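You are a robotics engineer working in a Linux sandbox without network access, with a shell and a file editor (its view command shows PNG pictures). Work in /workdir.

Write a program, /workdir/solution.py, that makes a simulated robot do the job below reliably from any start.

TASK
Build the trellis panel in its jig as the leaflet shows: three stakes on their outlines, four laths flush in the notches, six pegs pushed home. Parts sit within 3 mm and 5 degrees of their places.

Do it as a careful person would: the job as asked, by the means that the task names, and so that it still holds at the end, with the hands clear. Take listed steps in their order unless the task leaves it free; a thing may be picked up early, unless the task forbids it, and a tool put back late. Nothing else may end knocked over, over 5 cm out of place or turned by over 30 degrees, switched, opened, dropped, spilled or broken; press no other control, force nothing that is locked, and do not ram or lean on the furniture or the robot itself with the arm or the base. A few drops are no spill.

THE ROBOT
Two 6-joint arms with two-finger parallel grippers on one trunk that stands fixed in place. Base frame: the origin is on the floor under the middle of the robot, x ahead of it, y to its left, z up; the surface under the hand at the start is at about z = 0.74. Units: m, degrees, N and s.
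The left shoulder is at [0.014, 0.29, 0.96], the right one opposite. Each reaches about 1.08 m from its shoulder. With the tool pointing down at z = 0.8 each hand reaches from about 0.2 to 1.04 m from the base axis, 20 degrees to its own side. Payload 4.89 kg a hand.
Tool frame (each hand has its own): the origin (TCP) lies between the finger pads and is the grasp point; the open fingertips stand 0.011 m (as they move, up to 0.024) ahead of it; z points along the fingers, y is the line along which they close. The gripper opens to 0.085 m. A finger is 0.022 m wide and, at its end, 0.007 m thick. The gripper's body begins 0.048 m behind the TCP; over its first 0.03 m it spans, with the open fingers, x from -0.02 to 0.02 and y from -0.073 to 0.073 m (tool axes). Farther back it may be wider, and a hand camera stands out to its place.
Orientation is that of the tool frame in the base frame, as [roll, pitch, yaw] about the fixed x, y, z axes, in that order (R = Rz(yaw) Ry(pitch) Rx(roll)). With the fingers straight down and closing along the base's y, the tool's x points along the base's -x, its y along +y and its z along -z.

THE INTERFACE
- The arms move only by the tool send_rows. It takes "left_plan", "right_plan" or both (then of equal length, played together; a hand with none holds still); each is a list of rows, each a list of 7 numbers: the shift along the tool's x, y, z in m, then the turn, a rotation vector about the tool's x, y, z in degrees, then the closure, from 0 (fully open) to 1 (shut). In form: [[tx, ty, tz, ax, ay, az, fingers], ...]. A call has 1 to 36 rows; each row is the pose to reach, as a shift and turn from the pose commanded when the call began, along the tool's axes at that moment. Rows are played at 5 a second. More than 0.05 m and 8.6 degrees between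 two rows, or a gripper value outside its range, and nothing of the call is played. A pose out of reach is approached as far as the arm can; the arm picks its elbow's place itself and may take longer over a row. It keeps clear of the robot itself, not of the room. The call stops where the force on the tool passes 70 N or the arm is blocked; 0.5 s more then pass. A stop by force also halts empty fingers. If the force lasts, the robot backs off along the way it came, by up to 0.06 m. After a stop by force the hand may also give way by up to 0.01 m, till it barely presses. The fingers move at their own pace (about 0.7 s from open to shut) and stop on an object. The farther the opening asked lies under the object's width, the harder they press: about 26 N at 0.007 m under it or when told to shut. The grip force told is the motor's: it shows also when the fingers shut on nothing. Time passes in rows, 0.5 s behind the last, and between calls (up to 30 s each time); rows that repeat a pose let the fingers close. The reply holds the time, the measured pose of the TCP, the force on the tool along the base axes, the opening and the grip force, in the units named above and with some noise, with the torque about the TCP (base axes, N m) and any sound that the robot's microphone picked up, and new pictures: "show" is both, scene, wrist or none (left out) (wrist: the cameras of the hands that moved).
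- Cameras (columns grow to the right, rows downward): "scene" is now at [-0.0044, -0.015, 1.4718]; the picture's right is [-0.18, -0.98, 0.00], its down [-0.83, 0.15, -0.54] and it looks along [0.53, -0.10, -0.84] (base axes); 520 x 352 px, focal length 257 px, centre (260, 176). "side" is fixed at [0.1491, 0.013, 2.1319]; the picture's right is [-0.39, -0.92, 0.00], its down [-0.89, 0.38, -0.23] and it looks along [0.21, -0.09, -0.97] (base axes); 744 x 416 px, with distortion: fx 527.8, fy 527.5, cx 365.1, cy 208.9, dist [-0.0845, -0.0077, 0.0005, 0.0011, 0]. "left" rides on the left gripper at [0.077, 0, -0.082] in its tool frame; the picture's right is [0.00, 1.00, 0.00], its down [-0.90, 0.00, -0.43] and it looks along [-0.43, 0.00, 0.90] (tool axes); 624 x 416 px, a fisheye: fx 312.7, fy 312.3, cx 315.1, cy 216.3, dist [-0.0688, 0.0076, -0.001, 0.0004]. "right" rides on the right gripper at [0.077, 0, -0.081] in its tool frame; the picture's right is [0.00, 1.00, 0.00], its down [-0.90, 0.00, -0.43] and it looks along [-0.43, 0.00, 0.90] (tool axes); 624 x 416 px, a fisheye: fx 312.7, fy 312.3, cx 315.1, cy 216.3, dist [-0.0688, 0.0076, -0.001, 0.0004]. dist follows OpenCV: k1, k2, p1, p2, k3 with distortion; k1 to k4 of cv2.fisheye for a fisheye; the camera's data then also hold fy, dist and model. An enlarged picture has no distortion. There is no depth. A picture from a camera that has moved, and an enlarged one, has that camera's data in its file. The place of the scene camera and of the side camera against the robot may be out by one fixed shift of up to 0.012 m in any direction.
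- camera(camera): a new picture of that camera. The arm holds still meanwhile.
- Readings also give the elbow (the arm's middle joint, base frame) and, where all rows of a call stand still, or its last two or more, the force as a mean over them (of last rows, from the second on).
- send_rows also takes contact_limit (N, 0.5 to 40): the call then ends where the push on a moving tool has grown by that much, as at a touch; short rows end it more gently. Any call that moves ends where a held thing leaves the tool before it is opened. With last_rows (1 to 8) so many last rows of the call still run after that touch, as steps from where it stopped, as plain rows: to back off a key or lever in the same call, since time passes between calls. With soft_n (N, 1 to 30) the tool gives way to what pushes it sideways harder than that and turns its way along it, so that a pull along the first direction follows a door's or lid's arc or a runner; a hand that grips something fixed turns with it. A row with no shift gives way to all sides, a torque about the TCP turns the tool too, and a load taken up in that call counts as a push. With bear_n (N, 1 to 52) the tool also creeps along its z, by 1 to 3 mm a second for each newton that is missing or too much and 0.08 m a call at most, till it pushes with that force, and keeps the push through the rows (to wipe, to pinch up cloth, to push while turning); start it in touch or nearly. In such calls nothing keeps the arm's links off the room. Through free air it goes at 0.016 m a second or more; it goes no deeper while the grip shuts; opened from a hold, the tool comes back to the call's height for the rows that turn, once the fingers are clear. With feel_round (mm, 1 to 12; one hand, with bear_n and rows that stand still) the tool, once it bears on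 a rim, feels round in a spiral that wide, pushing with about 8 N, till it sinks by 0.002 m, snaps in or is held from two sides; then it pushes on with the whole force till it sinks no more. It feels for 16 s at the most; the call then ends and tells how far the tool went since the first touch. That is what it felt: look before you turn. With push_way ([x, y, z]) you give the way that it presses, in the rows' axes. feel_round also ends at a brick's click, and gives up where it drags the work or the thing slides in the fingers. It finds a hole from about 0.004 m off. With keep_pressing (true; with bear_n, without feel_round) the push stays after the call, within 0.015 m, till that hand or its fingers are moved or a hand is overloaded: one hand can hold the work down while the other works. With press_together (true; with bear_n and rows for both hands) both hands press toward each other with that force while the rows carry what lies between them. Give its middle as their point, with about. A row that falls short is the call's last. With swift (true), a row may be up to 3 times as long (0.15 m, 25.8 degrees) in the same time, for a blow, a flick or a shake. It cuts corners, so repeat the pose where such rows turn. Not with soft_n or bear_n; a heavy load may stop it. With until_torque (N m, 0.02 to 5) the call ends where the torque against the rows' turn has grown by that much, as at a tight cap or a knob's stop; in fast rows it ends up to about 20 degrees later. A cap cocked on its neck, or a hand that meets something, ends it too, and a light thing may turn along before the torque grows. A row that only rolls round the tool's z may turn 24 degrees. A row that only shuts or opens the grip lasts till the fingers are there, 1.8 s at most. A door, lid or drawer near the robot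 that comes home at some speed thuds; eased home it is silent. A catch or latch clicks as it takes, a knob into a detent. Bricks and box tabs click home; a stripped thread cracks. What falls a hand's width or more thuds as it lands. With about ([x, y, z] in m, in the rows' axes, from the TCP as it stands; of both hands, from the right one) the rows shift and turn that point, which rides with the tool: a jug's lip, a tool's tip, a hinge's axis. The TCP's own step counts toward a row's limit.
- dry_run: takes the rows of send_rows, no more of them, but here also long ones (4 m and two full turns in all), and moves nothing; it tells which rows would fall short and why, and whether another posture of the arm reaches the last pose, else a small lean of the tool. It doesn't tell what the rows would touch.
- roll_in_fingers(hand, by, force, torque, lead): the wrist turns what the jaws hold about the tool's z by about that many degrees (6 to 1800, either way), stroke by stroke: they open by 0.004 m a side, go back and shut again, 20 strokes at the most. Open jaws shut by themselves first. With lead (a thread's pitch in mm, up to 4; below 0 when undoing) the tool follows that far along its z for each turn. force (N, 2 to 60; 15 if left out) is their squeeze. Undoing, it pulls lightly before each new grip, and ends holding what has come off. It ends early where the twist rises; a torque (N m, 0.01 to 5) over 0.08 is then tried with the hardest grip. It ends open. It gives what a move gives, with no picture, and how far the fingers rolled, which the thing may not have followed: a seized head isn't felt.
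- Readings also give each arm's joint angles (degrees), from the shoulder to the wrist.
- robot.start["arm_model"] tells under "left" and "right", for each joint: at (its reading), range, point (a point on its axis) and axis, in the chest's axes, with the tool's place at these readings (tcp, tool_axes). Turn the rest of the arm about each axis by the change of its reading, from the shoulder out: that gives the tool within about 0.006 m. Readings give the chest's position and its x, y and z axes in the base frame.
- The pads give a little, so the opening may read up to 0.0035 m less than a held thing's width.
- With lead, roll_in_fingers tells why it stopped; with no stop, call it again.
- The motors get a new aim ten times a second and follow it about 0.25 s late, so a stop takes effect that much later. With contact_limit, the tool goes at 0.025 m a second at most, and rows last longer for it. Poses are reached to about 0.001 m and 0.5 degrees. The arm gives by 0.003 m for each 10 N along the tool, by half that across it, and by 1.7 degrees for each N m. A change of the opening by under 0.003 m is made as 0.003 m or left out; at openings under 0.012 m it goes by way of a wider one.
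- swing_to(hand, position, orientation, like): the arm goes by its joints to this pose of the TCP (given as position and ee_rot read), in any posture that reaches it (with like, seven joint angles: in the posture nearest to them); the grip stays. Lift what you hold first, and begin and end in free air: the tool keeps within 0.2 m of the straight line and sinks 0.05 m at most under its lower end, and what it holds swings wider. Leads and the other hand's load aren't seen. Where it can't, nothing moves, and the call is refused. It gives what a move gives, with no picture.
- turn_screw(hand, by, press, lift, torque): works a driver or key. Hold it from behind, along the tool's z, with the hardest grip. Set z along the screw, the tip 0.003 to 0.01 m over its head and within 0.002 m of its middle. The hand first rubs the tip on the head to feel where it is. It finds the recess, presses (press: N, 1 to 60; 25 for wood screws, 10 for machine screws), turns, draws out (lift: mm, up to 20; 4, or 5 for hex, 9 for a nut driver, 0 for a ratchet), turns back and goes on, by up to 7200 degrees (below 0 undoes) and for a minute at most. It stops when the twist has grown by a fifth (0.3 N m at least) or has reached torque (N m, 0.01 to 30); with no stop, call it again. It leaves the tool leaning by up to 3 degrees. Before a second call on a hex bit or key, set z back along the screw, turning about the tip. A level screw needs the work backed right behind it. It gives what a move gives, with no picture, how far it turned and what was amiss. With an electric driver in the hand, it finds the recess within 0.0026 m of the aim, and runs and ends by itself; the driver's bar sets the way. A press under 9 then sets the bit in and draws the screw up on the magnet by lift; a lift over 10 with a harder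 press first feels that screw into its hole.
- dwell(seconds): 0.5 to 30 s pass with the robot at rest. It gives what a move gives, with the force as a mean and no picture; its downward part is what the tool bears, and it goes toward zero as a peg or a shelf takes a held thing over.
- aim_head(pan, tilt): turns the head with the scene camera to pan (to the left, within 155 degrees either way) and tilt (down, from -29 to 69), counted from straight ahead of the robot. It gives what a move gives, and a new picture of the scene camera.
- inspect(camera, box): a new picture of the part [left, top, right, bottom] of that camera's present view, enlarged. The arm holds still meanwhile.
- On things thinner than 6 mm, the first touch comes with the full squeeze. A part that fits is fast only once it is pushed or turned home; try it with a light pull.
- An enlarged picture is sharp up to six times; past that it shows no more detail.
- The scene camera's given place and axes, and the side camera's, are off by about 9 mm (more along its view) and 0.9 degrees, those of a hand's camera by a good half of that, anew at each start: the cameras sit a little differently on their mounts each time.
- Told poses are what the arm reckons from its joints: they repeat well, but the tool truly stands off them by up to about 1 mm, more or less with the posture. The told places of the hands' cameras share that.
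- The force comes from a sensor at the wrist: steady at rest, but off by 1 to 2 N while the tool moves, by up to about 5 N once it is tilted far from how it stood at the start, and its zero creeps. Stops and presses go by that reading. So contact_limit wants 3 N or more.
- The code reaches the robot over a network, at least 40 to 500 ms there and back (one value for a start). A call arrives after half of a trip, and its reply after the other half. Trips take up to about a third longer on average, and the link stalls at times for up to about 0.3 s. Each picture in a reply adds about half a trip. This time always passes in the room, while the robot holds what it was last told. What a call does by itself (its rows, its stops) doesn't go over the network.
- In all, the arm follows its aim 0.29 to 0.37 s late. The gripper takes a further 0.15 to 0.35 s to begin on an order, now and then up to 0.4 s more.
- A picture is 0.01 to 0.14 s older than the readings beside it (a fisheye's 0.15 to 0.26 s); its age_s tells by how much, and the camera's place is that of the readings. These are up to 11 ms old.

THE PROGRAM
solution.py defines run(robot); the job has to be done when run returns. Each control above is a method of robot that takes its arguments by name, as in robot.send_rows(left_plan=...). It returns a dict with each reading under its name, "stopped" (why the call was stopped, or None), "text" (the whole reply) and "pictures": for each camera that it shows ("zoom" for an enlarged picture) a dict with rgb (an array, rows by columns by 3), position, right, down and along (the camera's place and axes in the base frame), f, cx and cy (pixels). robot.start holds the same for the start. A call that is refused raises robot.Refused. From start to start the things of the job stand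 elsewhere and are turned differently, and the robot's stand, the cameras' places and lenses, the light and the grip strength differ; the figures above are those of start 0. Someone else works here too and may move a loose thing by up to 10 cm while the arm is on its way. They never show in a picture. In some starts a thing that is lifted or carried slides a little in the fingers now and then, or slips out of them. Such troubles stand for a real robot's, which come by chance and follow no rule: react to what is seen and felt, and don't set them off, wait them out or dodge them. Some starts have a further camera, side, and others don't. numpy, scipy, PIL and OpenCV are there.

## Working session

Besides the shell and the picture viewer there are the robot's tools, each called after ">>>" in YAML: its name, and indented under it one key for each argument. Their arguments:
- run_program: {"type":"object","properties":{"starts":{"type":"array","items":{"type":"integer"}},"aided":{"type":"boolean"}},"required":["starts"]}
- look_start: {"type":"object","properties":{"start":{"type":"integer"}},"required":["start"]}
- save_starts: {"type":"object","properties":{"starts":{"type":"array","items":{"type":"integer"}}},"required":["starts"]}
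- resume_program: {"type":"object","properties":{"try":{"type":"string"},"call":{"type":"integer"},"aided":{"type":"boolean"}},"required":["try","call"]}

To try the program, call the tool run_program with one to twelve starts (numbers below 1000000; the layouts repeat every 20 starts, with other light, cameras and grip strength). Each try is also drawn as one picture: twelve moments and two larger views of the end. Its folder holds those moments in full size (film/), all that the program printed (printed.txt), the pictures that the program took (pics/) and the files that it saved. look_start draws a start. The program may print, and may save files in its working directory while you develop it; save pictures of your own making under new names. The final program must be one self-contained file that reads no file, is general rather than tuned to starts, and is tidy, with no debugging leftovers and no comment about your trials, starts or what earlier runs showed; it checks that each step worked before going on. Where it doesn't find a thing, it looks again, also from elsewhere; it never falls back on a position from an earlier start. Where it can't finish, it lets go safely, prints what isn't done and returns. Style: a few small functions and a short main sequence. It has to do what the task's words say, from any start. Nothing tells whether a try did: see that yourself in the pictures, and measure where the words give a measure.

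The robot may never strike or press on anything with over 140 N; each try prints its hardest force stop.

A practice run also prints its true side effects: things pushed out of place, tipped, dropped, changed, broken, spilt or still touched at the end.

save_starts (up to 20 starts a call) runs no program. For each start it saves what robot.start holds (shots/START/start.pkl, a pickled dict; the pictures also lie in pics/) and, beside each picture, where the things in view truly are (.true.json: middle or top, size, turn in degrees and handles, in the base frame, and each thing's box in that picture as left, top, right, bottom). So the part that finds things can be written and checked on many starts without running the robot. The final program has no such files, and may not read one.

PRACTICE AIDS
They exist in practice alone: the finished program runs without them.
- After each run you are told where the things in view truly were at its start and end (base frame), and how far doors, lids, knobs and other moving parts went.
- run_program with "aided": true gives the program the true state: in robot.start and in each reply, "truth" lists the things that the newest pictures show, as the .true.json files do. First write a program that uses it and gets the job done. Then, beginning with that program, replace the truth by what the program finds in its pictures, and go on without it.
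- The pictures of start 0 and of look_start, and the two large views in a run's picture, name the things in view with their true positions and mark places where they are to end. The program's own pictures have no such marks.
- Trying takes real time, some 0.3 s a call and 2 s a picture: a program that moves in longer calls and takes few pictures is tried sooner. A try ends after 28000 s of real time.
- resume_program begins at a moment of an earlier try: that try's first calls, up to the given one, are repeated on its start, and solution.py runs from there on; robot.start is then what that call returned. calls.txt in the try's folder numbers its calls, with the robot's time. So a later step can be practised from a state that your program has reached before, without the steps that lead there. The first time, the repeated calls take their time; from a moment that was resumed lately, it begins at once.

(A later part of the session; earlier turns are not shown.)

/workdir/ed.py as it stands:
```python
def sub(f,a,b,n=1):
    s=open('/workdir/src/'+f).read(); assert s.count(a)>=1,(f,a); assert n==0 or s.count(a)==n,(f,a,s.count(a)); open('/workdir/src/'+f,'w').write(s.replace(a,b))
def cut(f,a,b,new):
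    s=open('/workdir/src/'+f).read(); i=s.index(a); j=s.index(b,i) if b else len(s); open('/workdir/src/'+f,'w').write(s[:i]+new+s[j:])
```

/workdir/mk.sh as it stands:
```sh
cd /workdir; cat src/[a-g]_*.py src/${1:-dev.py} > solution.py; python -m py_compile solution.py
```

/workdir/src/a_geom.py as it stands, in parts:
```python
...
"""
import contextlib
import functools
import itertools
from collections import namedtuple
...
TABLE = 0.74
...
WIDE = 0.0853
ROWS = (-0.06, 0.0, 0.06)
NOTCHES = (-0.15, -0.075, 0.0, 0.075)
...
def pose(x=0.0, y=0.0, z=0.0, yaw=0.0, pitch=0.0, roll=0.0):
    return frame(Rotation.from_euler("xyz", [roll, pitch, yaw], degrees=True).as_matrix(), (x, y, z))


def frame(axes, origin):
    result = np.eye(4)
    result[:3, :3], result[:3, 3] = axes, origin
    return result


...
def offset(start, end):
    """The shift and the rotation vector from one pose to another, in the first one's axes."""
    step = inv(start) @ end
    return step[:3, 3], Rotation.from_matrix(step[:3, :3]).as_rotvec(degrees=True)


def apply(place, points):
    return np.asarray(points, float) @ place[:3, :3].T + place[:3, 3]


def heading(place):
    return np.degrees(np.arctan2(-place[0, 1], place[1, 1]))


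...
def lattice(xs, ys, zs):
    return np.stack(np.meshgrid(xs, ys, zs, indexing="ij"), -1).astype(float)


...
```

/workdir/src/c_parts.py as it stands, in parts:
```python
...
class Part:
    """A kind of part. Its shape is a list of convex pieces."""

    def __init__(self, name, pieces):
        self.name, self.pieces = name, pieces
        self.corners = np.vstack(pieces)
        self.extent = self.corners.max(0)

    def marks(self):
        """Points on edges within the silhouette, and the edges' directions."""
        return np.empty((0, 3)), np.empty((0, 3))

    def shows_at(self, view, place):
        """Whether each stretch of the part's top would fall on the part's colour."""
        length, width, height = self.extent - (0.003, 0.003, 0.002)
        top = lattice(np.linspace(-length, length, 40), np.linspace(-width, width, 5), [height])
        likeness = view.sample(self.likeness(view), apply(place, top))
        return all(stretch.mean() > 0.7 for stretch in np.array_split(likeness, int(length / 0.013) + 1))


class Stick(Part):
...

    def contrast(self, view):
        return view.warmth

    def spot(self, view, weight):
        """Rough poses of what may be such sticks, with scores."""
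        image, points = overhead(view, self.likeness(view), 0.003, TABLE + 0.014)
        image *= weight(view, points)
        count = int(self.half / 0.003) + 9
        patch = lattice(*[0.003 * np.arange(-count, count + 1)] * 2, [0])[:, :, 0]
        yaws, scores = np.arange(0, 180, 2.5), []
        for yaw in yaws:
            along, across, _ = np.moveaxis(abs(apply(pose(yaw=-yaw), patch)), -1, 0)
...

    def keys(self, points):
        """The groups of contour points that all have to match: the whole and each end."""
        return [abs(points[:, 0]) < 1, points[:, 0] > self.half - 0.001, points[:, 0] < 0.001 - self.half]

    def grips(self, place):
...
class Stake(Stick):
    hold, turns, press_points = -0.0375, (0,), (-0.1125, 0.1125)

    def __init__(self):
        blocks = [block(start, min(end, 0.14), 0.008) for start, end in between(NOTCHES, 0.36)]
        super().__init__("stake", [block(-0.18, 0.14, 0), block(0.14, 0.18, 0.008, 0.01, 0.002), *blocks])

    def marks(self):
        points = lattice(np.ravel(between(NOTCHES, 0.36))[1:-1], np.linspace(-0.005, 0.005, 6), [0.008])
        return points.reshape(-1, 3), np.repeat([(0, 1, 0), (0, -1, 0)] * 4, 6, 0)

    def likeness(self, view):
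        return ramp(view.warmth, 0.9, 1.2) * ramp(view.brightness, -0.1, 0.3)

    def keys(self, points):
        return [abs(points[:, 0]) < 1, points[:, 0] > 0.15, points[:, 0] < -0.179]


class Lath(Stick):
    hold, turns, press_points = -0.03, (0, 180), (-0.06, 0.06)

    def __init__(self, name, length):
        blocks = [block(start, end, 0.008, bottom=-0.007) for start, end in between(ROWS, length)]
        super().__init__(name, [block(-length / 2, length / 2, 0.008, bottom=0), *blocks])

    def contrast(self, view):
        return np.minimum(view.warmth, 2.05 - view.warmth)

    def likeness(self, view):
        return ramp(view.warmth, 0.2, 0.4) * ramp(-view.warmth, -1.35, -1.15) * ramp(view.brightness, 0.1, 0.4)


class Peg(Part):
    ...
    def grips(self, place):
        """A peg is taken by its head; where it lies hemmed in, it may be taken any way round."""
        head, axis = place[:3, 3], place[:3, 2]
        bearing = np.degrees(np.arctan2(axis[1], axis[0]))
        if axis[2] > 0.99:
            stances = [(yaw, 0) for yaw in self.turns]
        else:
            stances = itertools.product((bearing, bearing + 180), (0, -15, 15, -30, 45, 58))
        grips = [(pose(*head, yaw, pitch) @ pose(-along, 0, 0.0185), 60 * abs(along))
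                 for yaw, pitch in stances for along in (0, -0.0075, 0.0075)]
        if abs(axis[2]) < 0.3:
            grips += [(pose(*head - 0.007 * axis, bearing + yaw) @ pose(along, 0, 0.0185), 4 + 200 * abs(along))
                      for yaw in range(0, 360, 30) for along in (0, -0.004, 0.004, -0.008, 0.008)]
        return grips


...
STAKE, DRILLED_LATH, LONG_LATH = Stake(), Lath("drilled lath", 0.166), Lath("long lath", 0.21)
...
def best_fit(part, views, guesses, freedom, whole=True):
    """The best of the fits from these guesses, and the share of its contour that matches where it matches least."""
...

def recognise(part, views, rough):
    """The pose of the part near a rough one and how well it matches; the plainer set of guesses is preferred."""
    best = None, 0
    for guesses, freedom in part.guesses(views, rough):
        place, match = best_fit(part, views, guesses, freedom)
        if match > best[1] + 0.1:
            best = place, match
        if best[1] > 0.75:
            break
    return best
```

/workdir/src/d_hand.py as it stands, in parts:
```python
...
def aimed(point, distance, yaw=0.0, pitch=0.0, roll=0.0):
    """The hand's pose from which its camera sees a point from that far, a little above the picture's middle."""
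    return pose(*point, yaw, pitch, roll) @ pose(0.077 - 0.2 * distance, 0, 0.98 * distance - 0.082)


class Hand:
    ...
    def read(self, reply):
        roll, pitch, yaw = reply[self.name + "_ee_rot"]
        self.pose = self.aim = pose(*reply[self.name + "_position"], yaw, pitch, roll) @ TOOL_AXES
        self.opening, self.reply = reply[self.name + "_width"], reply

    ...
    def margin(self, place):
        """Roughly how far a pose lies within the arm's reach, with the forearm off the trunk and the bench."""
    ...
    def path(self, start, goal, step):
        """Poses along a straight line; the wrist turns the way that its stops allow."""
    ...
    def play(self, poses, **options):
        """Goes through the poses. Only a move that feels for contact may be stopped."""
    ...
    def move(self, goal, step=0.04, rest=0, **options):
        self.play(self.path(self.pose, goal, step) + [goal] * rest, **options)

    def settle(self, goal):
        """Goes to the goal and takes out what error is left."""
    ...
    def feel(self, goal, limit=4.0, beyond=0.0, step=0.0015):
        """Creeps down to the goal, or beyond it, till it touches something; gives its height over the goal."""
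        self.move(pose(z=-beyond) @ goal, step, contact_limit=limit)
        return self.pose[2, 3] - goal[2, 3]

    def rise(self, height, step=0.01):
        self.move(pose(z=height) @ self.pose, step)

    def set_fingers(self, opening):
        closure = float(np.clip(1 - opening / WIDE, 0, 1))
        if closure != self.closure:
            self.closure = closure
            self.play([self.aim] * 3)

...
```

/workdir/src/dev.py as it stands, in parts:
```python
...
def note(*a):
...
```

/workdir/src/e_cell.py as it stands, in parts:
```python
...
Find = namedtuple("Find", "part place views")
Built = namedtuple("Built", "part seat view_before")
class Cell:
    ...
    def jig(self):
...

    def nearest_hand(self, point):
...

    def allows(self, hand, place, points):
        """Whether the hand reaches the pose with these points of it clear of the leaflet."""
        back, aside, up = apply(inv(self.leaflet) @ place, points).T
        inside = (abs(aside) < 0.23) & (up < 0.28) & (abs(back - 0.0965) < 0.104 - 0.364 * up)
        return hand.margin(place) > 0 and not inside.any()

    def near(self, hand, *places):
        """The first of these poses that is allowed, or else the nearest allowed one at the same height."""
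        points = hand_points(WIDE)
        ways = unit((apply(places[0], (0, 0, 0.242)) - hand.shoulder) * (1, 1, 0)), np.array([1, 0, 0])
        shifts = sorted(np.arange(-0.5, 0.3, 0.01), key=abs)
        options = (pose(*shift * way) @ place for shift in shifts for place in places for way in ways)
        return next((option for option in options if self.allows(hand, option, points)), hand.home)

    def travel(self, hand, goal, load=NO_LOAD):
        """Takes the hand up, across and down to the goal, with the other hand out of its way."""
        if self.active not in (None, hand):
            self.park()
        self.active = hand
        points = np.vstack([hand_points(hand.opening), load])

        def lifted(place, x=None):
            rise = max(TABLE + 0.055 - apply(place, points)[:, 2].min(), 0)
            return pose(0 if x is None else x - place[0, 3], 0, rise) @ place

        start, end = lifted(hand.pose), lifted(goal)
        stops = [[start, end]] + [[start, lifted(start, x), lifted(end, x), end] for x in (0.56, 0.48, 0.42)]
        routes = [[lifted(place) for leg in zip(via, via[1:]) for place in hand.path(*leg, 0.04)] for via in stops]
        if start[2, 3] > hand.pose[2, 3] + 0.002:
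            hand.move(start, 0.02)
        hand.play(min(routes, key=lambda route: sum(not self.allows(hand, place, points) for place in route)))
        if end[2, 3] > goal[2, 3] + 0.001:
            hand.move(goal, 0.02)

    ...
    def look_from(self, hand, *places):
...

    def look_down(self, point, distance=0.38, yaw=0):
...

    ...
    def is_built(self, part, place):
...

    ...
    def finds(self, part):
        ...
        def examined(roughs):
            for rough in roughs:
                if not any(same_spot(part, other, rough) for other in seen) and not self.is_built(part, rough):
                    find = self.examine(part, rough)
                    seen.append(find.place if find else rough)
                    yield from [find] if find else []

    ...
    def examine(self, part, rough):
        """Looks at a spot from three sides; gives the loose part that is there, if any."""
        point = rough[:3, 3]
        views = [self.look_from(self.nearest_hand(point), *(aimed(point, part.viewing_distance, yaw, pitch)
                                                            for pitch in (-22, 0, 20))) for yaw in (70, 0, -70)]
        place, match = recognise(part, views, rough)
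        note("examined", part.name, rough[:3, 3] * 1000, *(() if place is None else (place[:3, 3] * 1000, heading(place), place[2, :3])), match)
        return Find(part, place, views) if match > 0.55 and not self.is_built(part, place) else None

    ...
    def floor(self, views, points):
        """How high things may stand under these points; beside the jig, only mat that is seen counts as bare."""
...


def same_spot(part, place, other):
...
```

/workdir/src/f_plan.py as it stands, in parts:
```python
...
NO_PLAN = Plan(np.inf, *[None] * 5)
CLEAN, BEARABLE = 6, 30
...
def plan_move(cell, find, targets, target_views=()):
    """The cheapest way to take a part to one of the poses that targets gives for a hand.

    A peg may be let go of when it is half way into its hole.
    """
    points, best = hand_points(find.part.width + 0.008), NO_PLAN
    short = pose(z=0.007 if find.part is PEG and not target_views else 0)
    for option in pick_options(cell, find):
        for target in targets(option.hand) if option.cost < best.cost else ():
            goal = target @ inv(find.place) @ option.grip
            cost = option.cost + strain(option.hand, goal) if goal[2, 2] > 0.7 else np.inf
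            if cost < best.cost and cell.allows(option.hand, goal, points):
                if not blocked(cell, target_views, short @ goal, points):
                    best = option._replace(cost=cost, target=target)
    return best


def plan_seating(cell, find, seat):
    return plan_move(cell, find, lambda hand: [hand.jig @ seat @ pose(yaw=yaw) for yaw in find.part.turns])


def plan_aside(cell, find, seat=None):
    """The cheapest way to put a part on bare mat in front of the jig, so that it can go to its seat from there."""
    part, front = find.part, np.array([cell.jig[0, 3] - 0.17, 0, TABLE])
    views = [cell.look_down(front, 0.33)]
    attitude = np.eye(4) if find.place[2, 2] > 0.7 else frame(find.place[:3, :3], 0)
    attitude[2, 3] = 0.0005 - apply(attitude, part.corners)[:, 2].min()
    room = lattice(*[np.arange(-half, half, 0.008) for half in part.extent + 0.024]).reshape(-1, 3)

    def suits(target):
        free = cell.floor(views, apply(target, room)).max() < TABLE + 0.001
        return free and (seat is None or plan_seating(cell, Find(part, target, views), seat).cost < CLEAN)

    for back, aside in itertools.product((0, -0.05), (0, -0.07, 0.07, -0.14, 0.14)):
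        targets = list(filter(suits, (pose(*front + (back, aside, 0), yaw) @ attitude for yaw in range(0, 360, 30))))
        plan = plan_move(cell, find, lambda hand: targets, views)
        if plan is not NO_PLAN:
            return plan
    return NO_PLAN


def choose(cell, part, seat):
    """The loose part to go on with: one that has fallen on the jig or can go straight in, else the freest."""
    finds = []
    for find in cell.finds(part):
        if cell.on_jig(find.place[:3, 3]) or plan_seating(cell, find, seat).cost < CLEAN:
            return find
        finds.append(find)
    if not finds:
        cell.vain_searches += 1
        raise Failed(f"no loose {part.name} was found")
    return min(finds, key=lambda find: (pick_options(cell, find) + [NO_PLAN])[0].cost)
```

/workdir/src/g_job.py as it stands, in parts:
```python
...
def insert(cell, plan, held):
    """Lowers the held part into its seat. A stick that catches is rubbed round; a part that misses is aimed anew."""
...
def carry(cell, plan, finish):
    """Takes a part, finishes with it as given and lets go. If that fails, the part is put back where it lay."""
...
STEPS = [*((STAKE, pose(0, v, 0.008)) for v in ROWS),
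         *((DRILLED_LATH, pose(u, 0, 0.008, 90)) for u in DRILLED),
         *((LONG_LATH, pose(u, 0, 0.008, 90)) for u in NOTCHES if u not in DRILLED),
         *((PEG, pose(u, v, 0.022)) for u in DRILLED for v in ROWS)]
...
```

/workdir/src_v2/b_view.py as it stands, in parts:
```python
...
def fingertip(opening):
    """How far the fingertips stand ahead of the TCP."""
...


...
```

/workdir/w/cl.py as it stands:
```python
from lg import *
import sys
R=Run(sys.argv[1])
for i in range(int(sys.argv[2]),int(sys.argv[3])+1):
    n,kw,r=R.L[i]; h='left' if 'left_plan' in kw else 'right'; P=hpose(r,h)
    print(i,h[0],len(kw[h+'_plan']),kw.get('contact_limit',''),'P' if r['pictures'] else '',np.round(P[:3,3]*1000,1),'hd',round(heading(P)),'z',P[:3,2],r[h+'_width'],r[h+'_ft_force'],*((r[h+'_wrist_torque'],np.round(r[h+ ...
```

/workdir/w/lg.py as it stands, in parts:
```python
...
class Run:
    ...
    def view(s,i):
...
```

View /workdir/w/a.png

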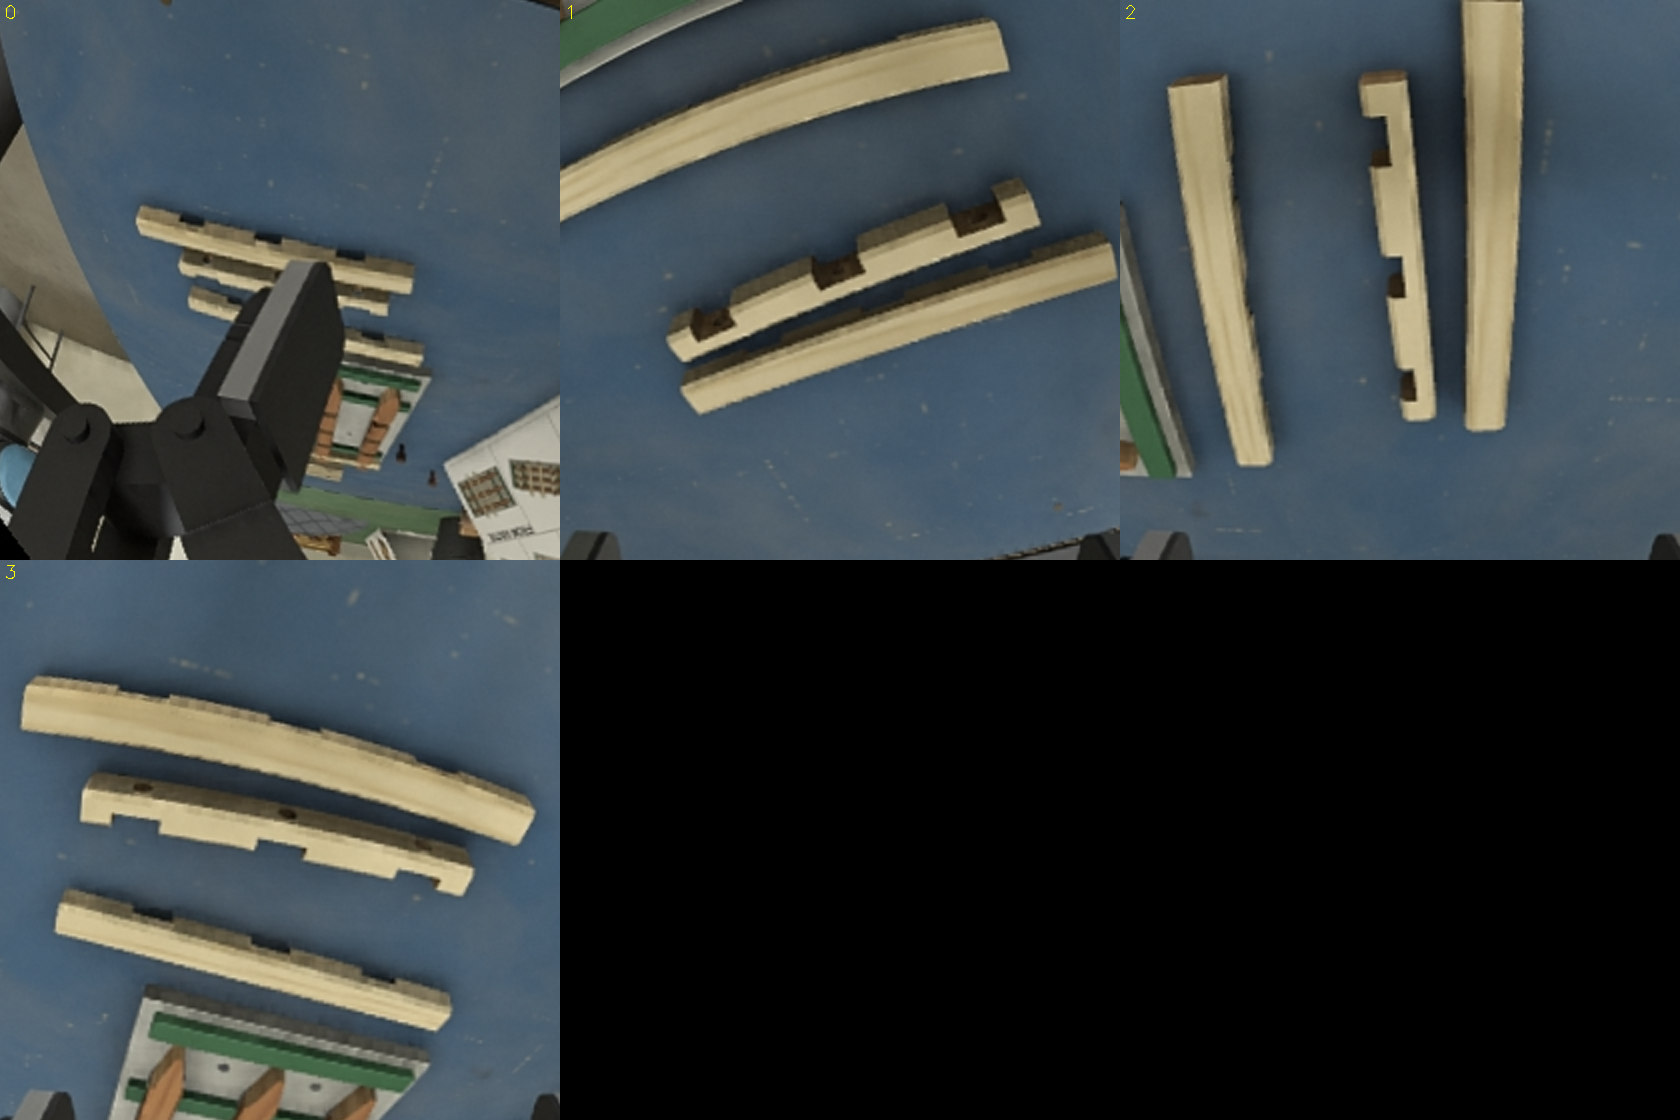

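```bash
cd /workdir; cat > x/roll.py <<'E'
def tr(hand):
    T = [t for t in hand.reply.get('truth', []) if 'lath' in t['name'] and abs(t['centre'][1]-0.28) < 0.1]
    return [(t['name'], t['centre'], t['yaw'], t.get('tilt'), t.get('foot_top_z')) for t in T]
def exp(cell):
    cell.built=[Built(p,s,None) for p,s in STEPS[:3]]
    hand = cell.active = cell.hands[0]
    hand.set_fingers(WIDE)
    hand.rise(0.1)
    v = cell.look_from(hand, aimed((0.6426,0.2853,0.75), 0.25, 0, 0))
    print(hand.reply['truth'][:3]); print(tr(hand))
    place = pose(0.6426,0.2853,0.76, 6)
    way = -1
    goal = place @ pose(-0.03, way*0.007, 0) @ pose(z=fingertip(0))
    cell.travel(hand, pose(z=0.03) @ goal)
    hand.set_fingers(0)
    hand.settle(pose(z=0.012) @ goal)
    print('touch', hand.feel(goal, 4, 0.004))
    start = hand.pose
    for k in range(6):
        hand.move(hand.pose @ pose(0, way*0.004, 0), 0.001, bear_n=4, show='wrist')
        print(k, offset(start, hand.pose)[0]*1000, hand.reply['left_ft_force'], tr(hand))
    hand.rise(0.04)
    v = cell.look_from(hand, aimed((0.6426,0.2853,0.75), 0.25, 0, 0))
    print(tr(hand))
E
python mkres.py 019_start21 244 x/roll.py
```

```text
(no output)
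```

>>> resume_program:
  try: "019_start21"
  call: 244
  aided: true

```text
start 21: the program ran to its end; ended at 582 s after 22 calls; force stops 0; side effects: none; picture: runs/020_start21/film.png
truly, at the start (base frame, m): notched stake middle [0.476, -0.023, 0.748], turned -90.0 degrees; notched stake middle [0.519, 0.055, 0.748], turned -91.0 degrees; notched stake middle [0.57, -0.002, 0.748], turned -89.0 degrees; drilled lath middle [0.646, 0.262, 0.748], turned 0.0 degrees; long lath middle [0.663, 0.208, 0.748], turned -1.0 degrees; long lath middle [0.632, 0.322, 0.748], turned 5.0 degrees; drilled lath middle [0.638, 0.445, 0.748], turned -83.0 degrees; wooden peg middle [0.524, -0.345, 0.754], turned 81.0 degrees; wooden peg middle [0.454, -0.258, 0.754], turned 140.0 degrees; wooden peg middle [0.517, -0.196, 0.754], turned 116.0 degrees; wooden peg middle [0.571, -0.28, 0.754], turned 89.0 degrees; wooden peg middle [0.804, -0.126, 0.754], turned 89.0 degrees; wooden peg middle [0.874, -0.259, 0.754], turned 88.0 degrees; peg holder middle [0.665, -0.34, 0.751], turned -90.0 degrees; wooden mallet middle [1.03, -0.45, 0.77], turned -78.0 degrees
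truly, at the end (base frame, m): notched stake middle [0.638, -0.04, 0.76], turned -90.0 degrees; notched stake middle [0.698, -0.04, 0.76], turned -90.0 degrees; notched stake middle [0.758, -0.04, 0.76], turned -90.0 degrees; drilled lath middle [0.644, 0.278, 0.748], turned 3.0 degrees; long lath middle [0.663, 0.208, 0.748], turned -1.0 degrees; long lath middle [0.632, 0.322, 0.748], turned 5.0 degrees; drilled lath middle [0.638, 0.445, 0.748], turned -83.0 degrees; wooden peg middle [0.524, -0.345, 0.754], turned 81.0 degrees; wooden peg middle [0.454, -0.258, 0.754], turned 140.0 degrees; wooden peg middle [0.517, -0.196, 0.754], turned 116.0 degrees; wooden peg middle [0.571, -0.28, 0.754], turned 89.0 degrees; wooden peg middle [0.804, -0.126, 0.754], turned 89.0 degrees; wooden peg middle [0.874, -0.259, 0.754], turned 88.0 degrees; masking tape middle [1.02, 0.41, 0.752], turned -90.0 degrees; leaflet middle [0.998, 0.006, 0.873], turned -97.0 degrees
[{'name': 'notched stake', 'centre': [0.638, -0.04, 0.76], 'size': [0.36, 0.02, 0.016], 'yaw': -90.0, 'tilt': 0, 'foot_top_z': [0.752, 0.768]}, {'name': 'notched stake', 'centre': [0.698, -0.04, 0.76], 'size': [0.36, 0.02, 0.016], 'yaw': -90.0, 'tilt': 0, 'foot_top_z': [0.752, 0.768]}, {'name': 'notched stake', 'centre': [0.758, -0.04, 0.76], 'size': [0.36, 0.02, 0.016], 'yaw': -90.0, 'tilt': 0, 'foot_top_z': [0.752, 0.768]}]
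[('drilled lath', [0.643, 0.287, 0.75], 7.0, 90, [0.74, 0.76]), ('long lath', [0.663, 0.208, 0.748], -1.0, 0, [0.74, 0.756]), ('long lath', [0.632, 0.322, 0.748], 5.0, 0, [0.74, 0.756])]
touch -7.89473684215114e-06
0 [ 0.02 -3.63  0.58] [-0.4, -0.2, 4.7] [('drilled lath', [0.643, 0.285, 0.751], 7.0, 80, [0.74, 0.762]), ('long lath', [0.663, 0.208, 0.748], -1.0, 0, [0.74, 0.756]), ('long lath', [0.632, 0.322, 0.748], 5.0, 0, [0.74, 0.756])]
1 [ 0.2  -7.66  0.36] [0.4, -0.6, 2.9] [('drilled lath', [0.643, 0.282, 0.752], 7.0, 69, [0.74, 0.764]), ('long lath', [0.663, 0.208, 0.748], -1.0, 0, [0.74, 0.756]), ('long lath', [0.632, 0.322, 0.748], 5.0, 0, [0.74, 0.756])]
2 [  0.22 -12.29  -0.86] [0.3, -1.8, 2.5] [('drilled lath', [0.644, 0.28, 0.753], 7.0, 55, [0.74, 0.765]), ('long lath', [0.663, 0.208, 0.748], -1.0, 0, [0.74, 0.756]), ('long lath', [0.632, 0.322, 0.748], 5.0, 0, [0.74, 0.756])]
3 [  0.13 -15.99  -2.58] [0.0, -1.6, 1.5] [('drilled lath', [0.644, 0.277, 0.753], 7.0, 45, [0.74, 0.765]), ('long lath', [0.663, 0.208, 0.748], -1.0, 0, [0.74, 0.756]), ('long lath', [0.632, 0.322, 0.748], 5.0, 0, [0.74, 0.756])]
4 [  0.29 -20.21  -5.01] [0.5, -1.2, 1.6] [('drilled lath', [0.644, 0.276, 0.752], 7.0, 36, [0.74, 0.765]), ('long lath', [0.663, 0.208, 0.748], -1.0, 0, [0.74, 0.756]), ('long lath', [0.632, 0.322, 0.748], 5.0, 0, [0.74, 0.756])]
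5 [ -0.04 -24.29  -7.03] [0.2, -0.8, -0.3] [('drilled lath', [0.644, 0.278, 0.748], 3.0, 0, [0.74, 0.756]), ('long lath', [0.663, 0.208, 0.748], -1.0, 0, [0.74, 0.756]), ('long lath', [0.632, 0.322, 0.748], 5.0, 0, [0.74, 0.756])]
[('drilled lath', [0.644, 0.278, 0.748], 3.0, 0, [0.74, 0.756]), ('long lath', [0.663, 0.208, 0.748], -1.0, 0, [0.74, 0.756]), ('long lath', [0.632, 0.322, 0.748], 5.0, 0, [0.74, 0.756])]
```

```bash
cd /workdir; cp -r src src_v3; cat > /tmp/e.py <<'E'
import sys; sys.path.insert(0,'/workdir')
from ed import *
sub('a_geom.py','import contextlib\n','import contextlib\nimport copy\n')
# parts
sub('c_parts.py','''    """A kind of part. Its shape is a list of convex pieces."""

''','''    """A kind of part. Its shape is a list of convex pieces."""

    roll = 0

''')
sub('c_parts.py','''    def shows_at(self''','''    def rolled(self):
        """The kinds that stand for this one when it lies on another face."""
        return []

    def shows_at(self''')
sub('c_parts.py','''    def contrast(self, view):
        return view.warmth

''','''    def contrast(self, view):
        return view.warmth

    def rolled(self):
        for roll, rise in ((90, 0.002), (-90, 0.002), (180, 0)):
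            kind = copy.copy(self)
            Part.__init__(kind, self.name, [apply(pose(z=rise, roll=roll), piece) for piece in self.pieces])
            kind.roll = roll
            yield kind

''')
sub('c_parts.py','''        """The groups of contour points that all have to match: the whole and each end."""
        return [abs(points[:, 0]) < 1, points[:, 0] > self.half - 0.001, points[:, 0] < 0.001 - self.half]
''','''        """The groups of contour points that all have to match: the whole, the notches and each end."""
        along = points[:, 0]
        notches = abs(along[:, None] - self.notches).min(1) < 0.0105
        return [abs(along) < 1, notches, along > self.half - self.point, along < 0.001 - self.half]
''')
sub('c_parts.py','''    hold, turns, press_points = -0.0375, (0,), (-0.1125, 0.1125)
''','''    notches, point = NOTCHES, 0.03
    hold, turns, press_points = -0.0375, (0,), (-0.1125, 0.1125)
''')
sub('c_parts.py','''    def marks(self):
        points = lattice(''','''    def marks(self):
        if self.roll:
            return super().marks()
        points = lattice(''')
sub('c_parts.py','''
    def keys(self, points):
        return [abs(points[:, 0]) < 1, points[:, 0] > 0.15, points[:, 0] < -0.179]
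''','')
sub('c_parts.py','''    hold, turns, press_points = -0.03, (0, 180), (-0.06, 0.06)
''','''    notches, point = ROWS, 0.001
    hold, turns, press_points = -0.03, (0, 180), (-0.06, 0.06)
''')
cut('c_parts.py','def recognise',None,'''def recognise(part, views, rough):
    """How a part lies near a rough pose: its kind, its pose and how well it matches. Plainer answers are preferred."""
    def answers():
        for guesses, freedom in part.guesses(views, rough):
            place, match = best_fit(part, views, guesses, freedom)
            yield part, place, match
            guesses = [place @ pose(0, y, 0, yaw) for y in (0, -0.004, 0.004) for yaw in (0, 180)]
            for kind in part.rolled():
                yield kind, *best_fit(kind, views, guesses, freedom)

    best = part, rough, 0
    for answer in answers():
        if answer[2] > best[2] + 0.1:
            best = answer
        if best[2] > 0.75:
            break
    return best
''')
sub('c_parts.py','''            stances = [(yaw, 0) for yaw in self.turns]
        else:
            stances = itertools.product((bearing, bearing + 180), (0, -15, 15, -30, 45, 58))
        grips = [(pose(*head, yaw, pitch) @ pose(-along, 0, 0.0185), 60 * abs(along))
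                 for yaw, pitch in stances for along in (0, -0.0075, 0.0075)]
''','''            stances = [(yaw, pitch, abs(pitch) / 10) for yaw in self.turns for pitch in (0, -20, 20)]
        else:
            stances = itertools.product((bearing, bearing + 180), (0, -15, 15, -30, 45, 58), [0])
        grips = [(pose(*head, yaw, pitch) @ pose(-along, 0, 0.0185), cost + 60 * abs(along))
                 for yaw, pitch, cost in stances for along in (0, -0.0075, 0.0075)]
''')
# cell
cut('e_cell.py','    def allows(','    def near(','''    def trespass(self, place, points):
        """How deep these points at a pose get into the space of the leaflet or behind it."""
        back, aside, up = apply(inv(self.leaflet) @ place, points).T
        return max(np.min([0.23 - abs(aside), 0.28 - up, back + 0.0075 - 0.364 * up], 0).max(), 0)

    def allows(self, hand, place, points):
        return hand.margin(place) > 0 and not self.trespass(place, points)

''')
sub('e_cell.py','''        """Takes the hand up, across and down to the goal, with the other hand out of its way."""''','''        """Takes the hand up, round the leaflet and down to the goal, with the other hand out of its way."""''')
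cut('e_cell.py','        def lifted(place, x=None)','        if start[2, 3] > hand.pose','''        def lifted(place):
            return pose(z=max(TABLE + 0.055 - apply(place, points)[:, 2].min(), 0)) @ place

        def drawn_back(place, gap):
            return pose(*min(-gap - offset(self.leaflet, place)[0][0], 0) * self.leaflet[:3, 0]) @ place

        start, end = lifted(hand.pose), lifted(goal)
        stops = [[start, end]] + [[start, drawn_back(start, gap), drawn_back(end, gap), end] for gap in (0.1, 0.2, 0.3)]
        routes = [[lifted(place) for leg in zip(via, via[1:]) for place in hand.path(*leg, 0.04)] for via in stops]
''')
sub('e_cell.py','''        hand.play(min(routes, key=lambda route: sum(not self.allows(hand, place, points) for place in route)))''','''        hand.play(min(routes, key=lambda route: max(self.trespass(place, points) for place in route) // 0.002))''')
sub('e_cell.py','''                if not any(same_spot(part, other, rough) for other in seen) and not self.is_built(part, rough):
''','''                known = any(same_spot(part, other, rough) for other in seen) or self.is_built(part, rough)
                if not known and self.trespass(rough, [(0, 0, 0)]) < 0.025:
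''')
sub('e_cell.py','''        place, match = recognise(part, views, rough)
        note("examined", part.name, rough[:3, 3] * 1000, *(() if place is None else (place[:3, 3] * 1000, heading(place), place[2, :3])), match)
        return Find(part, place, views) if''','''        kind, place, match = recognise(part, views, rough)
        note("examined", part.name, rough[:3, 3] * 1000, place[:3, 3] * 1000, heading(place), place[2, :3], kind.roll, match)
        return Find(kind, place, views) if''')
sub('f_plan.py','goal[2, 2] > 0.7 else np.inf','goal[2, 2] > 0.8 else np.inf')
E
python /tmp/e.py; sh mk.sh; grep -n "calibrated\|examined" runs/019_start21/notes.txt | head -4
cat > x/roll.py <<'E'
def tr(hand, name, near):
    T = [t for t in hand.reply.get('truth', []) if name in t['name']]
    return min(T, key=lambda t: norm(np.subtract(t['centre'][:2], near[:2])))
def exp(cell):
    cell.active = cell.hands[1]
    for part, near, yaw0 in ((STAKE, (0.476, -0.023), -90), (DRILLED_LATH, (0.638, 0.445), -83)):
        hand = cell.nearest_hand(near)
        for k in range(5):
            cell.look_down((*near[:2], TABLE), 0.3)
            t = tr(hand, part.name, near); near = t['centre']
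            yaw = yaw0 + (t['yaw'] - yaw0 + 90) % 180 - 90
            print(len(REC.log), t)
            f = cell.examine(part, pose(*near[:2], TABLE + 0.008, yaw))
            if k == 4: break
            way = -1
            goal = pose(*near[:2], t['foot_top_z'][1], yaw) @ pose(part.hold, way*0.007, 0) @ pose(z=fingertip(0))
            cell.travel(hand, pose(z=0.03) @ goal)
            hand.set_fingers(0)
            hand.settle(pose(z=0.012) @ goal)
            print('touch', hand.feel(goal, 4, 0.004))
            start = hand.pose
            hand.move(hand.pose @ pose(0, way*0.026, 0), 0.001, bear_n=4)
            print(k, offset(start, hand.pose)[0]*1000, hand.reply[hand.name+'_ft_force'])
            hand.rise(0.04)
E
cd w; python cl.py 019_start21 50 58
```

```text
1:26 calibrated left [697.41 -39.84 752.08] 90.006 0.74 [0.9  0.03 0.74] -8.0
2:47 calibrated right [697.69 -40.3  752.09] 89.899 0.742 [ 0.89 -0.08  0.74] -8.0
3:55 examined stake [570.17  -7.46 748.  ] [569.75  -1.56 747.92] 90.881 [ 0. -0.  1.] 0.703
11:106 examined stake [520.32  53.46 748.  ] [518.8   55.28 747.88] 88.7 [ 0. -0.  1.] 0.764
50 r 15   [554.5 -52.2 926.4] hd 70 z [-0.12 -0.35  0.93] 0.0851 [1.2, -0.5, 0.8] 
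51 r 2  P [553.8 -52.2 926.5] hd 70 z [-0.12 -0.35  0.93] 0.0851 [0.7, -0.1, 0.8] 
52 r 11   [523.2  -7.1 926. ] hd 0 z [-0.38 -0.    0.93] 0.0851 [1.3, 1.6, 0.7] 
53 r 2  P [523.3  -7.2 926. ] hd 0 z [-0.38 -0.    0.93] 0.0851 [1.8, 1.2, 0.7] 
54 r 11   [553.3  36.6 925.8] hd -70 z [-0.13  0.35  0.93] 0.0851 [0.3, 2.4, -0.1] 
55 r 2  P [553.3  36.6 926. ] hd -70 z [-0.13  0.35  0.93] 0.0851 [0.5, 2.6, 0.0] 
56 r 18   [ 421.1 -620.5 1079. ] hd 0 z [ 0.01 -0.    1.  ] 0.0851 [-0.1, 0.5, -0.3] 
57 l 17   [567.5  36.9 814.1] hd -89 z [ 0.01 -0.01  1.  ] 0.0851 [-0.5, -0.2, -0.3] 
58 l 3   [567.7  37.2 814.3] hd -89 z [ 0.01 -0.01  1.  ] 0.0317 [-0.6, -0.2, -0.1] 
```

```bash
cd /workdir; python mkres.py 019_start21 47 x/roll.py
```

```text
(no output)
```

>>> resume_program:
  try: "019_start21"
  call: 47
  aided: true

```text
start 21: the program ran to its end; ended at 519 s after 171 calls; force stops 0; side effects: none; picture: runs/021_start21/film.png
truly, at the start (base frame, m): notched stake middle [0.476, -0.023, 0.748], turned -90.0 degrees; notched stake middle [0.519, 0.055, 0.748], turned -91.0 degrees; notched stake middle [0.57, -0.002, 0.748], turned -89.0 degrees; drilled lath middle [0.646, 0.262, 0.748], turned 0.0 degrees; long lath middle [0.663, 0.208, 0.748], turned -1.0 degrees; long lath middle [0.632, 0.322, 0.748], turned 5.0 degrees; drilled lath middle [0.638, 0.445, 0.748], turned -83.0 degrees; wooden peg middle [0.524, -0.345, 0.754], turned 81.0 degrees; wooden peg middle [0.454, -0.258, 0.754], turned 140.0 degrees; wooden peg middle [0.517, -0.196, 0.754], turned 116.0 degrees; wooden peg middle [0.571, -0.28, 0.754], turned 89.0 degrees; wooden peg middle [0.804, -0.126, 0.754], turned 89.0 degrees; wooden peg middle [0.874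, -0.259, 0.754], turned 88.0 degrees; peg holder middle [0.665, -0.34, 0.751], turned -90.0 degrees; wooden mallet middle [1.03, -0.45, 0.77], turned -78.0 degrees
truly, at the end (base frame, m): notched stake middle [0.429, -0.024, 0.748], turned -91.0 degrees; notched stake middle [0.519, 0.055, 0.748], turned -91.0 degrees; notched stake middle [0.57, -0.002, 0.748], turned -89.0 degrees; drilled lath middle [0.646, 0.262, 0.748], turned 0.0 degrees; long lath middle [0.663, 0.208, 0.748], turned -1.0 degrees; long lath middle [0.632, 0.322, 0.748], turned 5.0 degrees; drilled lath middle [0.523, 0.443, 0.748], turned -85.0 degrees; wooden peg middle [0.524, -0.345, 0.754], turned 81.0 degrees; wooden peg middle [0.454, -0.258, 0.754], turned 140.0 degrees; wooden peg middle [0.517, -0.196, 0.754], turned 116.0 degrees; wooden peg middle [0.571, -0.28, 0.754], turned 89.0 degrees; wooden peg middle [0.804, -0.126, 0.754], turned 89.0 degrees; wooden peg middle [0.874, -0.259, 0.754], turned 88.0 degrees; grooved post middle [0.508, 0.835, 0.811], turned 0.0 degrees; grooved post middle [0.582, 0.835, 0.811], turned 90.0 degrees; short side board middle [0.715, 0.796, 0.77], turned 0.0 degrees
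3 {'name': 'notched stake', 'centre': [0.476, -0.023, 0.748], 'size': [0.36, 0.02, 0.016], 'yaw': -90.0, 'tilt': 0, 'foot_top_z': [0.74, 0.756]}
touch -7.89473684215114e-06
0 [  0.75 -25.8   -0.05] [2.4, 0.2, 4.8]
20 {'name': 'notched stake', 'centre': [0.45, -0.024, 0.748], 'size': [0.36, 0.02, 0.016], 'yaw': -90.0, 'tilt': 0, 'foot_top_z': [0.74, 0.756]}
touch -0.00010789473684214013
1 [ -0.39 -26.39  -4.35] [0.8, 0.8, 0.6]
40 {'name': 'notched stake', 'centre': [0.448, -0.024, 0.748], 'size': [0.36, 0.02, 0.016], 'yaw': -90.0, 'tilt': 0, 'foot_top_z': [0.74, 0.756]}
touch -0.00010789473684214013
2 [ -0.55 -25.89  -2.85] [0.2, 1.2, 0.9]
60 {'name': 'notched stake', 'centre': [0.433, -0.024, 0.748], 'size': [0.36, 0.02, 0.016], 'yaw': -91.0, 'tilt': 0, 'foot_top_z': [0.74, 0.756]}
touch -7.89473684215114e-06
3 [  0.27 -26.3   -2.15] [0.7, 1.2, -0.4]
79 {'name': 'notched stake', 'centre': [0.429, -0.024, 0.748], 'size': [0.36, 0.02, 0.016], 'yaw': -91.0, 'tilt': 0, 'foot_top_z': [0.74, 0.756]}
88 {'name': 'drilled lath', 'centre': [0.638, 0.445, 0.748], 'size': [0.166, 0.02, 0.016], 'yaw': -83.0, 'tilt': 0, 'foot_top_z': [0.74, 0.756]}
touch 0.00019210526315782683
0 [ -0.42 -25.94  -0.05] [2.6, -0.4, 4.9]
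107 {'name': 'drilled lath', 'centre': [0.612, 0.443, 0.748], 'size': [0.166, 0.02, 0.016], 'yaw': -83.0, 'tilt': 0, 'foot_top_z': [0.74, 0.756]}
touch 9.210526315783785e-05
1 [ -0.09 -26.07  -0.15] [2.8, -1.0, 4.4]
126 {'name': 'drilled lath', 'centre': [0.585, 0.44, 0.748], 'size': [0.166, 0.02, 0.016], 'yaw': -83.0, 'tilt': 0, 'foot_top_z': [0.74, 0.756]}
touch -0.004307894736842122
2 [  0.27 -26.46  -8.76] [-0.1, -0.3, -0.3]
146 {'name': 'drilled lath', 'centre': [0.525, 0.443, 0.748], 'size': [0.166, 0.02, 0.016], 'yaw': -85.0, 'tilt': 0, 'foot_top_z': [0.74, 0.756]}
touch 0.00019210526315782683
3 [ -0.27 -26.17  -2.24] [0.2, -0.5, -0.2]
166 {'name': 'drilled lath', 'centre': [0.523, 0.443, 0.748], 'size': [0.166, 0.02, 0.016], 'yaw': -85.0, 'tilt': 0, 'foot_top_z': [0.74, 0.756]}
```

```bash
cd /workdir; cat > /tmp/e.py <<'E'
import sys; sys.path.insert(0,'/workdir')
from ed import *
cut('f_plan.py','def plan_seating','def choose','''def plan_seating(cell, find, seat):
    if find.part.roll:
        return NO_PLAN
    return plan_move(cell, find, lambda hand: [hand.jig @ seat @ pose(yaw=yaw) for yaw in find.part.turns])


def rolling_side(cell, find):
    """The side, along its y, to which a stick on the bench has room to be rolled nearer to upright; else 0."""
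    part, place, views = find
    if part.roll and place[2, 3] < TABLE + 0.01:
        for side in (1, -1) if part.roll == 180 else (np.sign(part.roll),):
            room = lattice(np.arange(-part.half, part.half, 0.008), side * np.arange(0.016, 0.045, 0.007), [0])
            if cell.floor(views, apply(place, room.reshape(-1, 3))).max() < TABLE + 0.001:
                return side
    return 0


def plan_aside(cell, find, seat=None):
    """The cheapest way to put a part on bare mat in front of the jig, so that it can go on to its seat from there."""
    part, front = find.part, np.array([cell.jig[0, 3] - 0.17, 0, TABLE])
    views = [cell.look_down(front - (0.04, 0, 0), 0.36)]
    attitude = np.eye(4) if find.place[2, 2] > 0.7 else frame(find.place[:3, :3], 0)
    attitude[2, 3] = 0.0005 - apply(attitude, part.corners)[:, 2].min()
    room = lattice(*[np.arange(-half, half, 0.008) for half in part.extent + 0.022]).reshape(-1, 3)

    def suits(target):
        if cell.floor(views, apply(target, room)).max() > TABLE + 0.001:
            return False
        there = Find(part, target, views)
        return seat is None or rolling_side(cell, there) or plan_seating(cell, there, seat).cost < CLEAN

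    for back, aside in itertools.product((0, -0.05, 0.025, -0.025, -0.1, -0.15), (0, -0.07, 0.07, -0.14, 0.14)):
        targets = list(filter(suits, (pose(*front + (back, aside, 0), yaw) @ attitude for yaw in range(0, 360, 30))))
        plan = plan_move(cell, find, lambda hand: targets, views) if targets else NO_PLAN
        if plan is not NO_PLAN:
            return plan
    return NO_PLAN


''')
E
python /tmp/e.py; sh mk.sh
cat > x/roll.py <<'E'
def tr(hand, name, near):
    T = [t for t in hand.reply.get('truth', []) if name in t['name']]
    return min(T, key=lambda t: norm(np.subtract(t['centre'][:2], near[:2])))
def roll(cell, find, side, hand):
    part = find.part
    goal = find.place @ pose(part.hold, side*0.007, part.extent[2] + fingertip(0))
    goal = goal if abs(heading(goal)) < 100 else goal @ pose(yaw=180)
    cell.travel(hand, pose(z=0.03) @ goal)
    hand.set_fingers(0)
    hand.settle(pose(z=0.012) @ goal)
    print('touch', hand.feel(goal, 4, 0.004))
    start = hand.pose
    hand.move(pose(*side*0.026*find.place[:3,1]) @ hand.pose, 0.001, bear_n=4)
    print(offset(start, hand.pose)[0]*1000, hand.reply[hand.name+'_ft_force'])
    hand.rise(0.04)
def exp(cell):
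    cell.built=[Built(p,s,None) for p,s in STEPS[:3]]
    hand = cell.active = cell.hands[0]
    hand.rise(0.05)
    f = cell.examine(DRILLED_LATH, pose(0.646,0.287,0.748,5))
    print(f.part.roll, rolling_side(cell, f))
    plan = plan_aside(cell, f, STEPS[3][1])
    carry(cell, plan, put_down)
    f = cell.examine(DRILLED_LATH, plan.target)
    print(len(REC.log), f.part.roll, rolling_side(cell, f), tr(hand, 'drilled', f.place[:3,3]))
    roll(cell, f, -rolling_side(cell, f), hand)
    f = cell.examine(DRILLED_LATH, f.place @ pose(0, -rolling_side(cell, f)*0.015))
    print(len(REC.log), f.part.roll, rolling_side(cell, f), tr(hand, 'drilled', f.place[:3,3]), f.place)
E
python mkres.py 019_start21 244 x/roll.py
```

```text
(no output)
```

>>> resume_program:
  try: "019_start21"
  call: 244
  aided: true

```text
start 21: the program crashed; ended at 656 s after 52 calls; force stops 0; side effects: none; picture: runs/022_start21/film.png
truly, at the start (base frame, m): notched stake middle [0.476, -0.023, 0.748], turned -90.0 degrees; notched stake middle [0.519, 0.055, 0.748], turned -91.0 degrees; notched stake middle [0.57, -0.002, 0.748], turned -89.0 degrees; drilled lath middle [0.646, 0.262, 0.748], turned 0.0 degrees; long lath middle [0.663, 0.208, 0.748], turned -1.0 degrees; long lath middle [0.632, 0.322, 0.748], turned 5.0 degrees; drilled lath middle [0.638, 0.445, 0.748], turned -83.0 degrees; wooden peg middle [0.524, -0.345, 0.754], turned 81.0 degrees; wooden peg middle [0.454, -0.258, 0.754], turned 140.0 degrees; wooden peg middle [0.517, -0.196, 0.754], turned 116.0 degrees; wooden peg middle [0.571, -0.28, 0.754], turned 89.0 degrees; wooden peg middle [0.804, -0.126, 0.754], turned 89.0 degrees; wooden peg middle [0.874, -0.259, 0.754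], turned 88.0 degrees; peg holder middle [0.665, -0.34, 0.751], turned -90.0 degrees; wooden mallet middle [1.03, -0.45, 0.77], turned -78.0 degrees
truly, at the end (base frame, m): notched stake middle [0.638, -0.04, 0.76], turned -90.0 degrees; notched stake middle [0.698, -0.04, 0.76], turned -90.0 degrees; notched stake middle [0.758, -0.04, 0.76], turned -90.0 degrees; drilled lath middle [0.465, -0.029, 0.75], turned 67.0 degrees; long lath middle [0.663, 0.208, 0.748], turned -1.0 degrees; long lath middle [0.632, 0.323, 0.748], turned 4.0 degrees; drilled lath middle [0.638, 0.445, 0.748], turned -83.0 degrees; wooden peg middle [0.524, -0.345, 0.754], turned 81.0 degrees; wooden peg middle [0.454, -0.258, 0.754], turned 140.0 degrees; wooden peg middle [0.517, -0.196, 0.754], turned 116.0 degrees; wooden peg middle [0.571, -0.28, 0.754], turned 89.0 degrees; wooden peg middle [0.804, -0.126, 0.754], turned 89.0 degrees; wooden peg middle [0.874, -0.259, 0.754], turned 88.0 degrees
90 1
35 90 1 {'name': 'drilled lath', 'centre': [0.528, 0.001, 0.75], 'size': [0.166, 0.02, 0.016], 'yaw': 60.0, 'tilt': 90, 'foot_top_z': [0.74, 0.76]}
touch -0.0038505984291091755
[-0.19 26.27 -1.94] [1.9, -2.3, 3.9]
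Traceback (most recent call last):
  File "solution.py", line 1278, in run
    try: _run(rec)
         ~~~~^^^^^
  File "solution.py", line 1291, in _run
    exp(cell)
    ~~~^^^^^^
  File "solution.py", line 1319, in exp
    print(len(REC.log), f.part.roll, rolling_side(cell, f), tr(hand, 'drilled', f.place[:3,3]), f.place)
                        ^^^^^^
AttributeError: 'NoneType' object has no attribute 'part'
```

```bash
cd /workdir; cut -c1-170 runs/022_start21/notes.txt; grep -h examined runs/021_start21/notes.txt | cut -c1-170
```

```text
8 examined drilled lath [646. 287. 748.] [642.5  286.58 748.08] -173.35 [0. 0. 1.] 90 0.901
13 hover 0.677
19 grip -0.743 0.016 25.9
34 examined drilled lath [527.41   0.   748.5 ] [527.44   0.96 748.05] -119.571 [ 0. -0.  1.] 90 0.918
52 examined drilled lath [514.39   8.37 748.05] [514.39   8.37 748.05] -119.571 [ 0. -0.  1.] 0 0
52 end 656.2
8 examined stake [476. -23. 748.] [475.74 -23.27 747.84] 90.239 [ 0. -0.  1.] 0 0.727
25 examined stake [450. -24. 748.] [449.79 -24.21 747.85] 90.232 [ 0. -0.  1.] 0 0.759
45 examined stake [448. -24. 748.] [447.73 -24.48 747.85] 90.381 [ 0. -0.  1.] 0 0.791
65 examined stake [433. -24. 748.] [433.49 -24.5  747.91] 89.198 [ 0. -0.  1.] 0 0.822
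84 examined stake [429. -24. 748.] [429.08 -23.75 747.89] 89.413 [ 0. -0.  1.] 0 0.804
93 examined drilled lath [638. 445. 748.] [637.9  445.24 747.86] -83.518 [0. 0. 1.] 0 0.918
112 examined drilled lath [612. 443. 748.] [611.44 442.2  747.88] -83.267 [0. 0. 1.] 0 0.87
131 examined drilled lath [585. 440. 748.] [584.93 439.59 748.06] -83.094 [0. 0. 1.] 0 0.929
151 examined drilled lath [525. 443. 748.] [524.9  442.66 747.83] -85.004 [0. 0. 1.] 0 0.877
171 examined drilled lath [523. 443. 748.] [522.92 442.5  747.88] 95.055 [-0. -0.  1.] 0 0.883
```

```bash
cd /workdir; tail -2 runs/022_start21/calls.txt; python - <<'E'
s=open('x/roll.py').read()
s=s[:s.index('def exp')]+'''def again(cell, hand, part, near):
    cell.look_from(hand, aimed((*near[:2], TABLE), 0.3, 0, 10))
    t = tr(hand, part.name, near)
    f = cell.examine(part, pose(*t['centre'][:2], TABLE + 0.008, t['yaw']))
    print(len(REC.log) - 1, f and f.part.roll, t['centre'], t['yaw'], t['tilt'])
    return f
def exp(cell):
    cell.built=[Built(p,s,None) for p,s in STEPS[:3]]
    hand = cell.active = cell.hands[1]
    f = again(cell, hand, DRILLED_LATH, (0.465, -0.029))
    roll(cell, f, -np.sign(f.part.roll), hand)
    f = again(cell, hand, DRILLED_LATH, (0.465, -0.029))
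'''
open('x/roll.py','w').write(s)
E
python mkres.py 022_start21 52 x/roll.py 019_start21
```

```text
295 654.9 s send_rows
296 656.2 s send_rows
```

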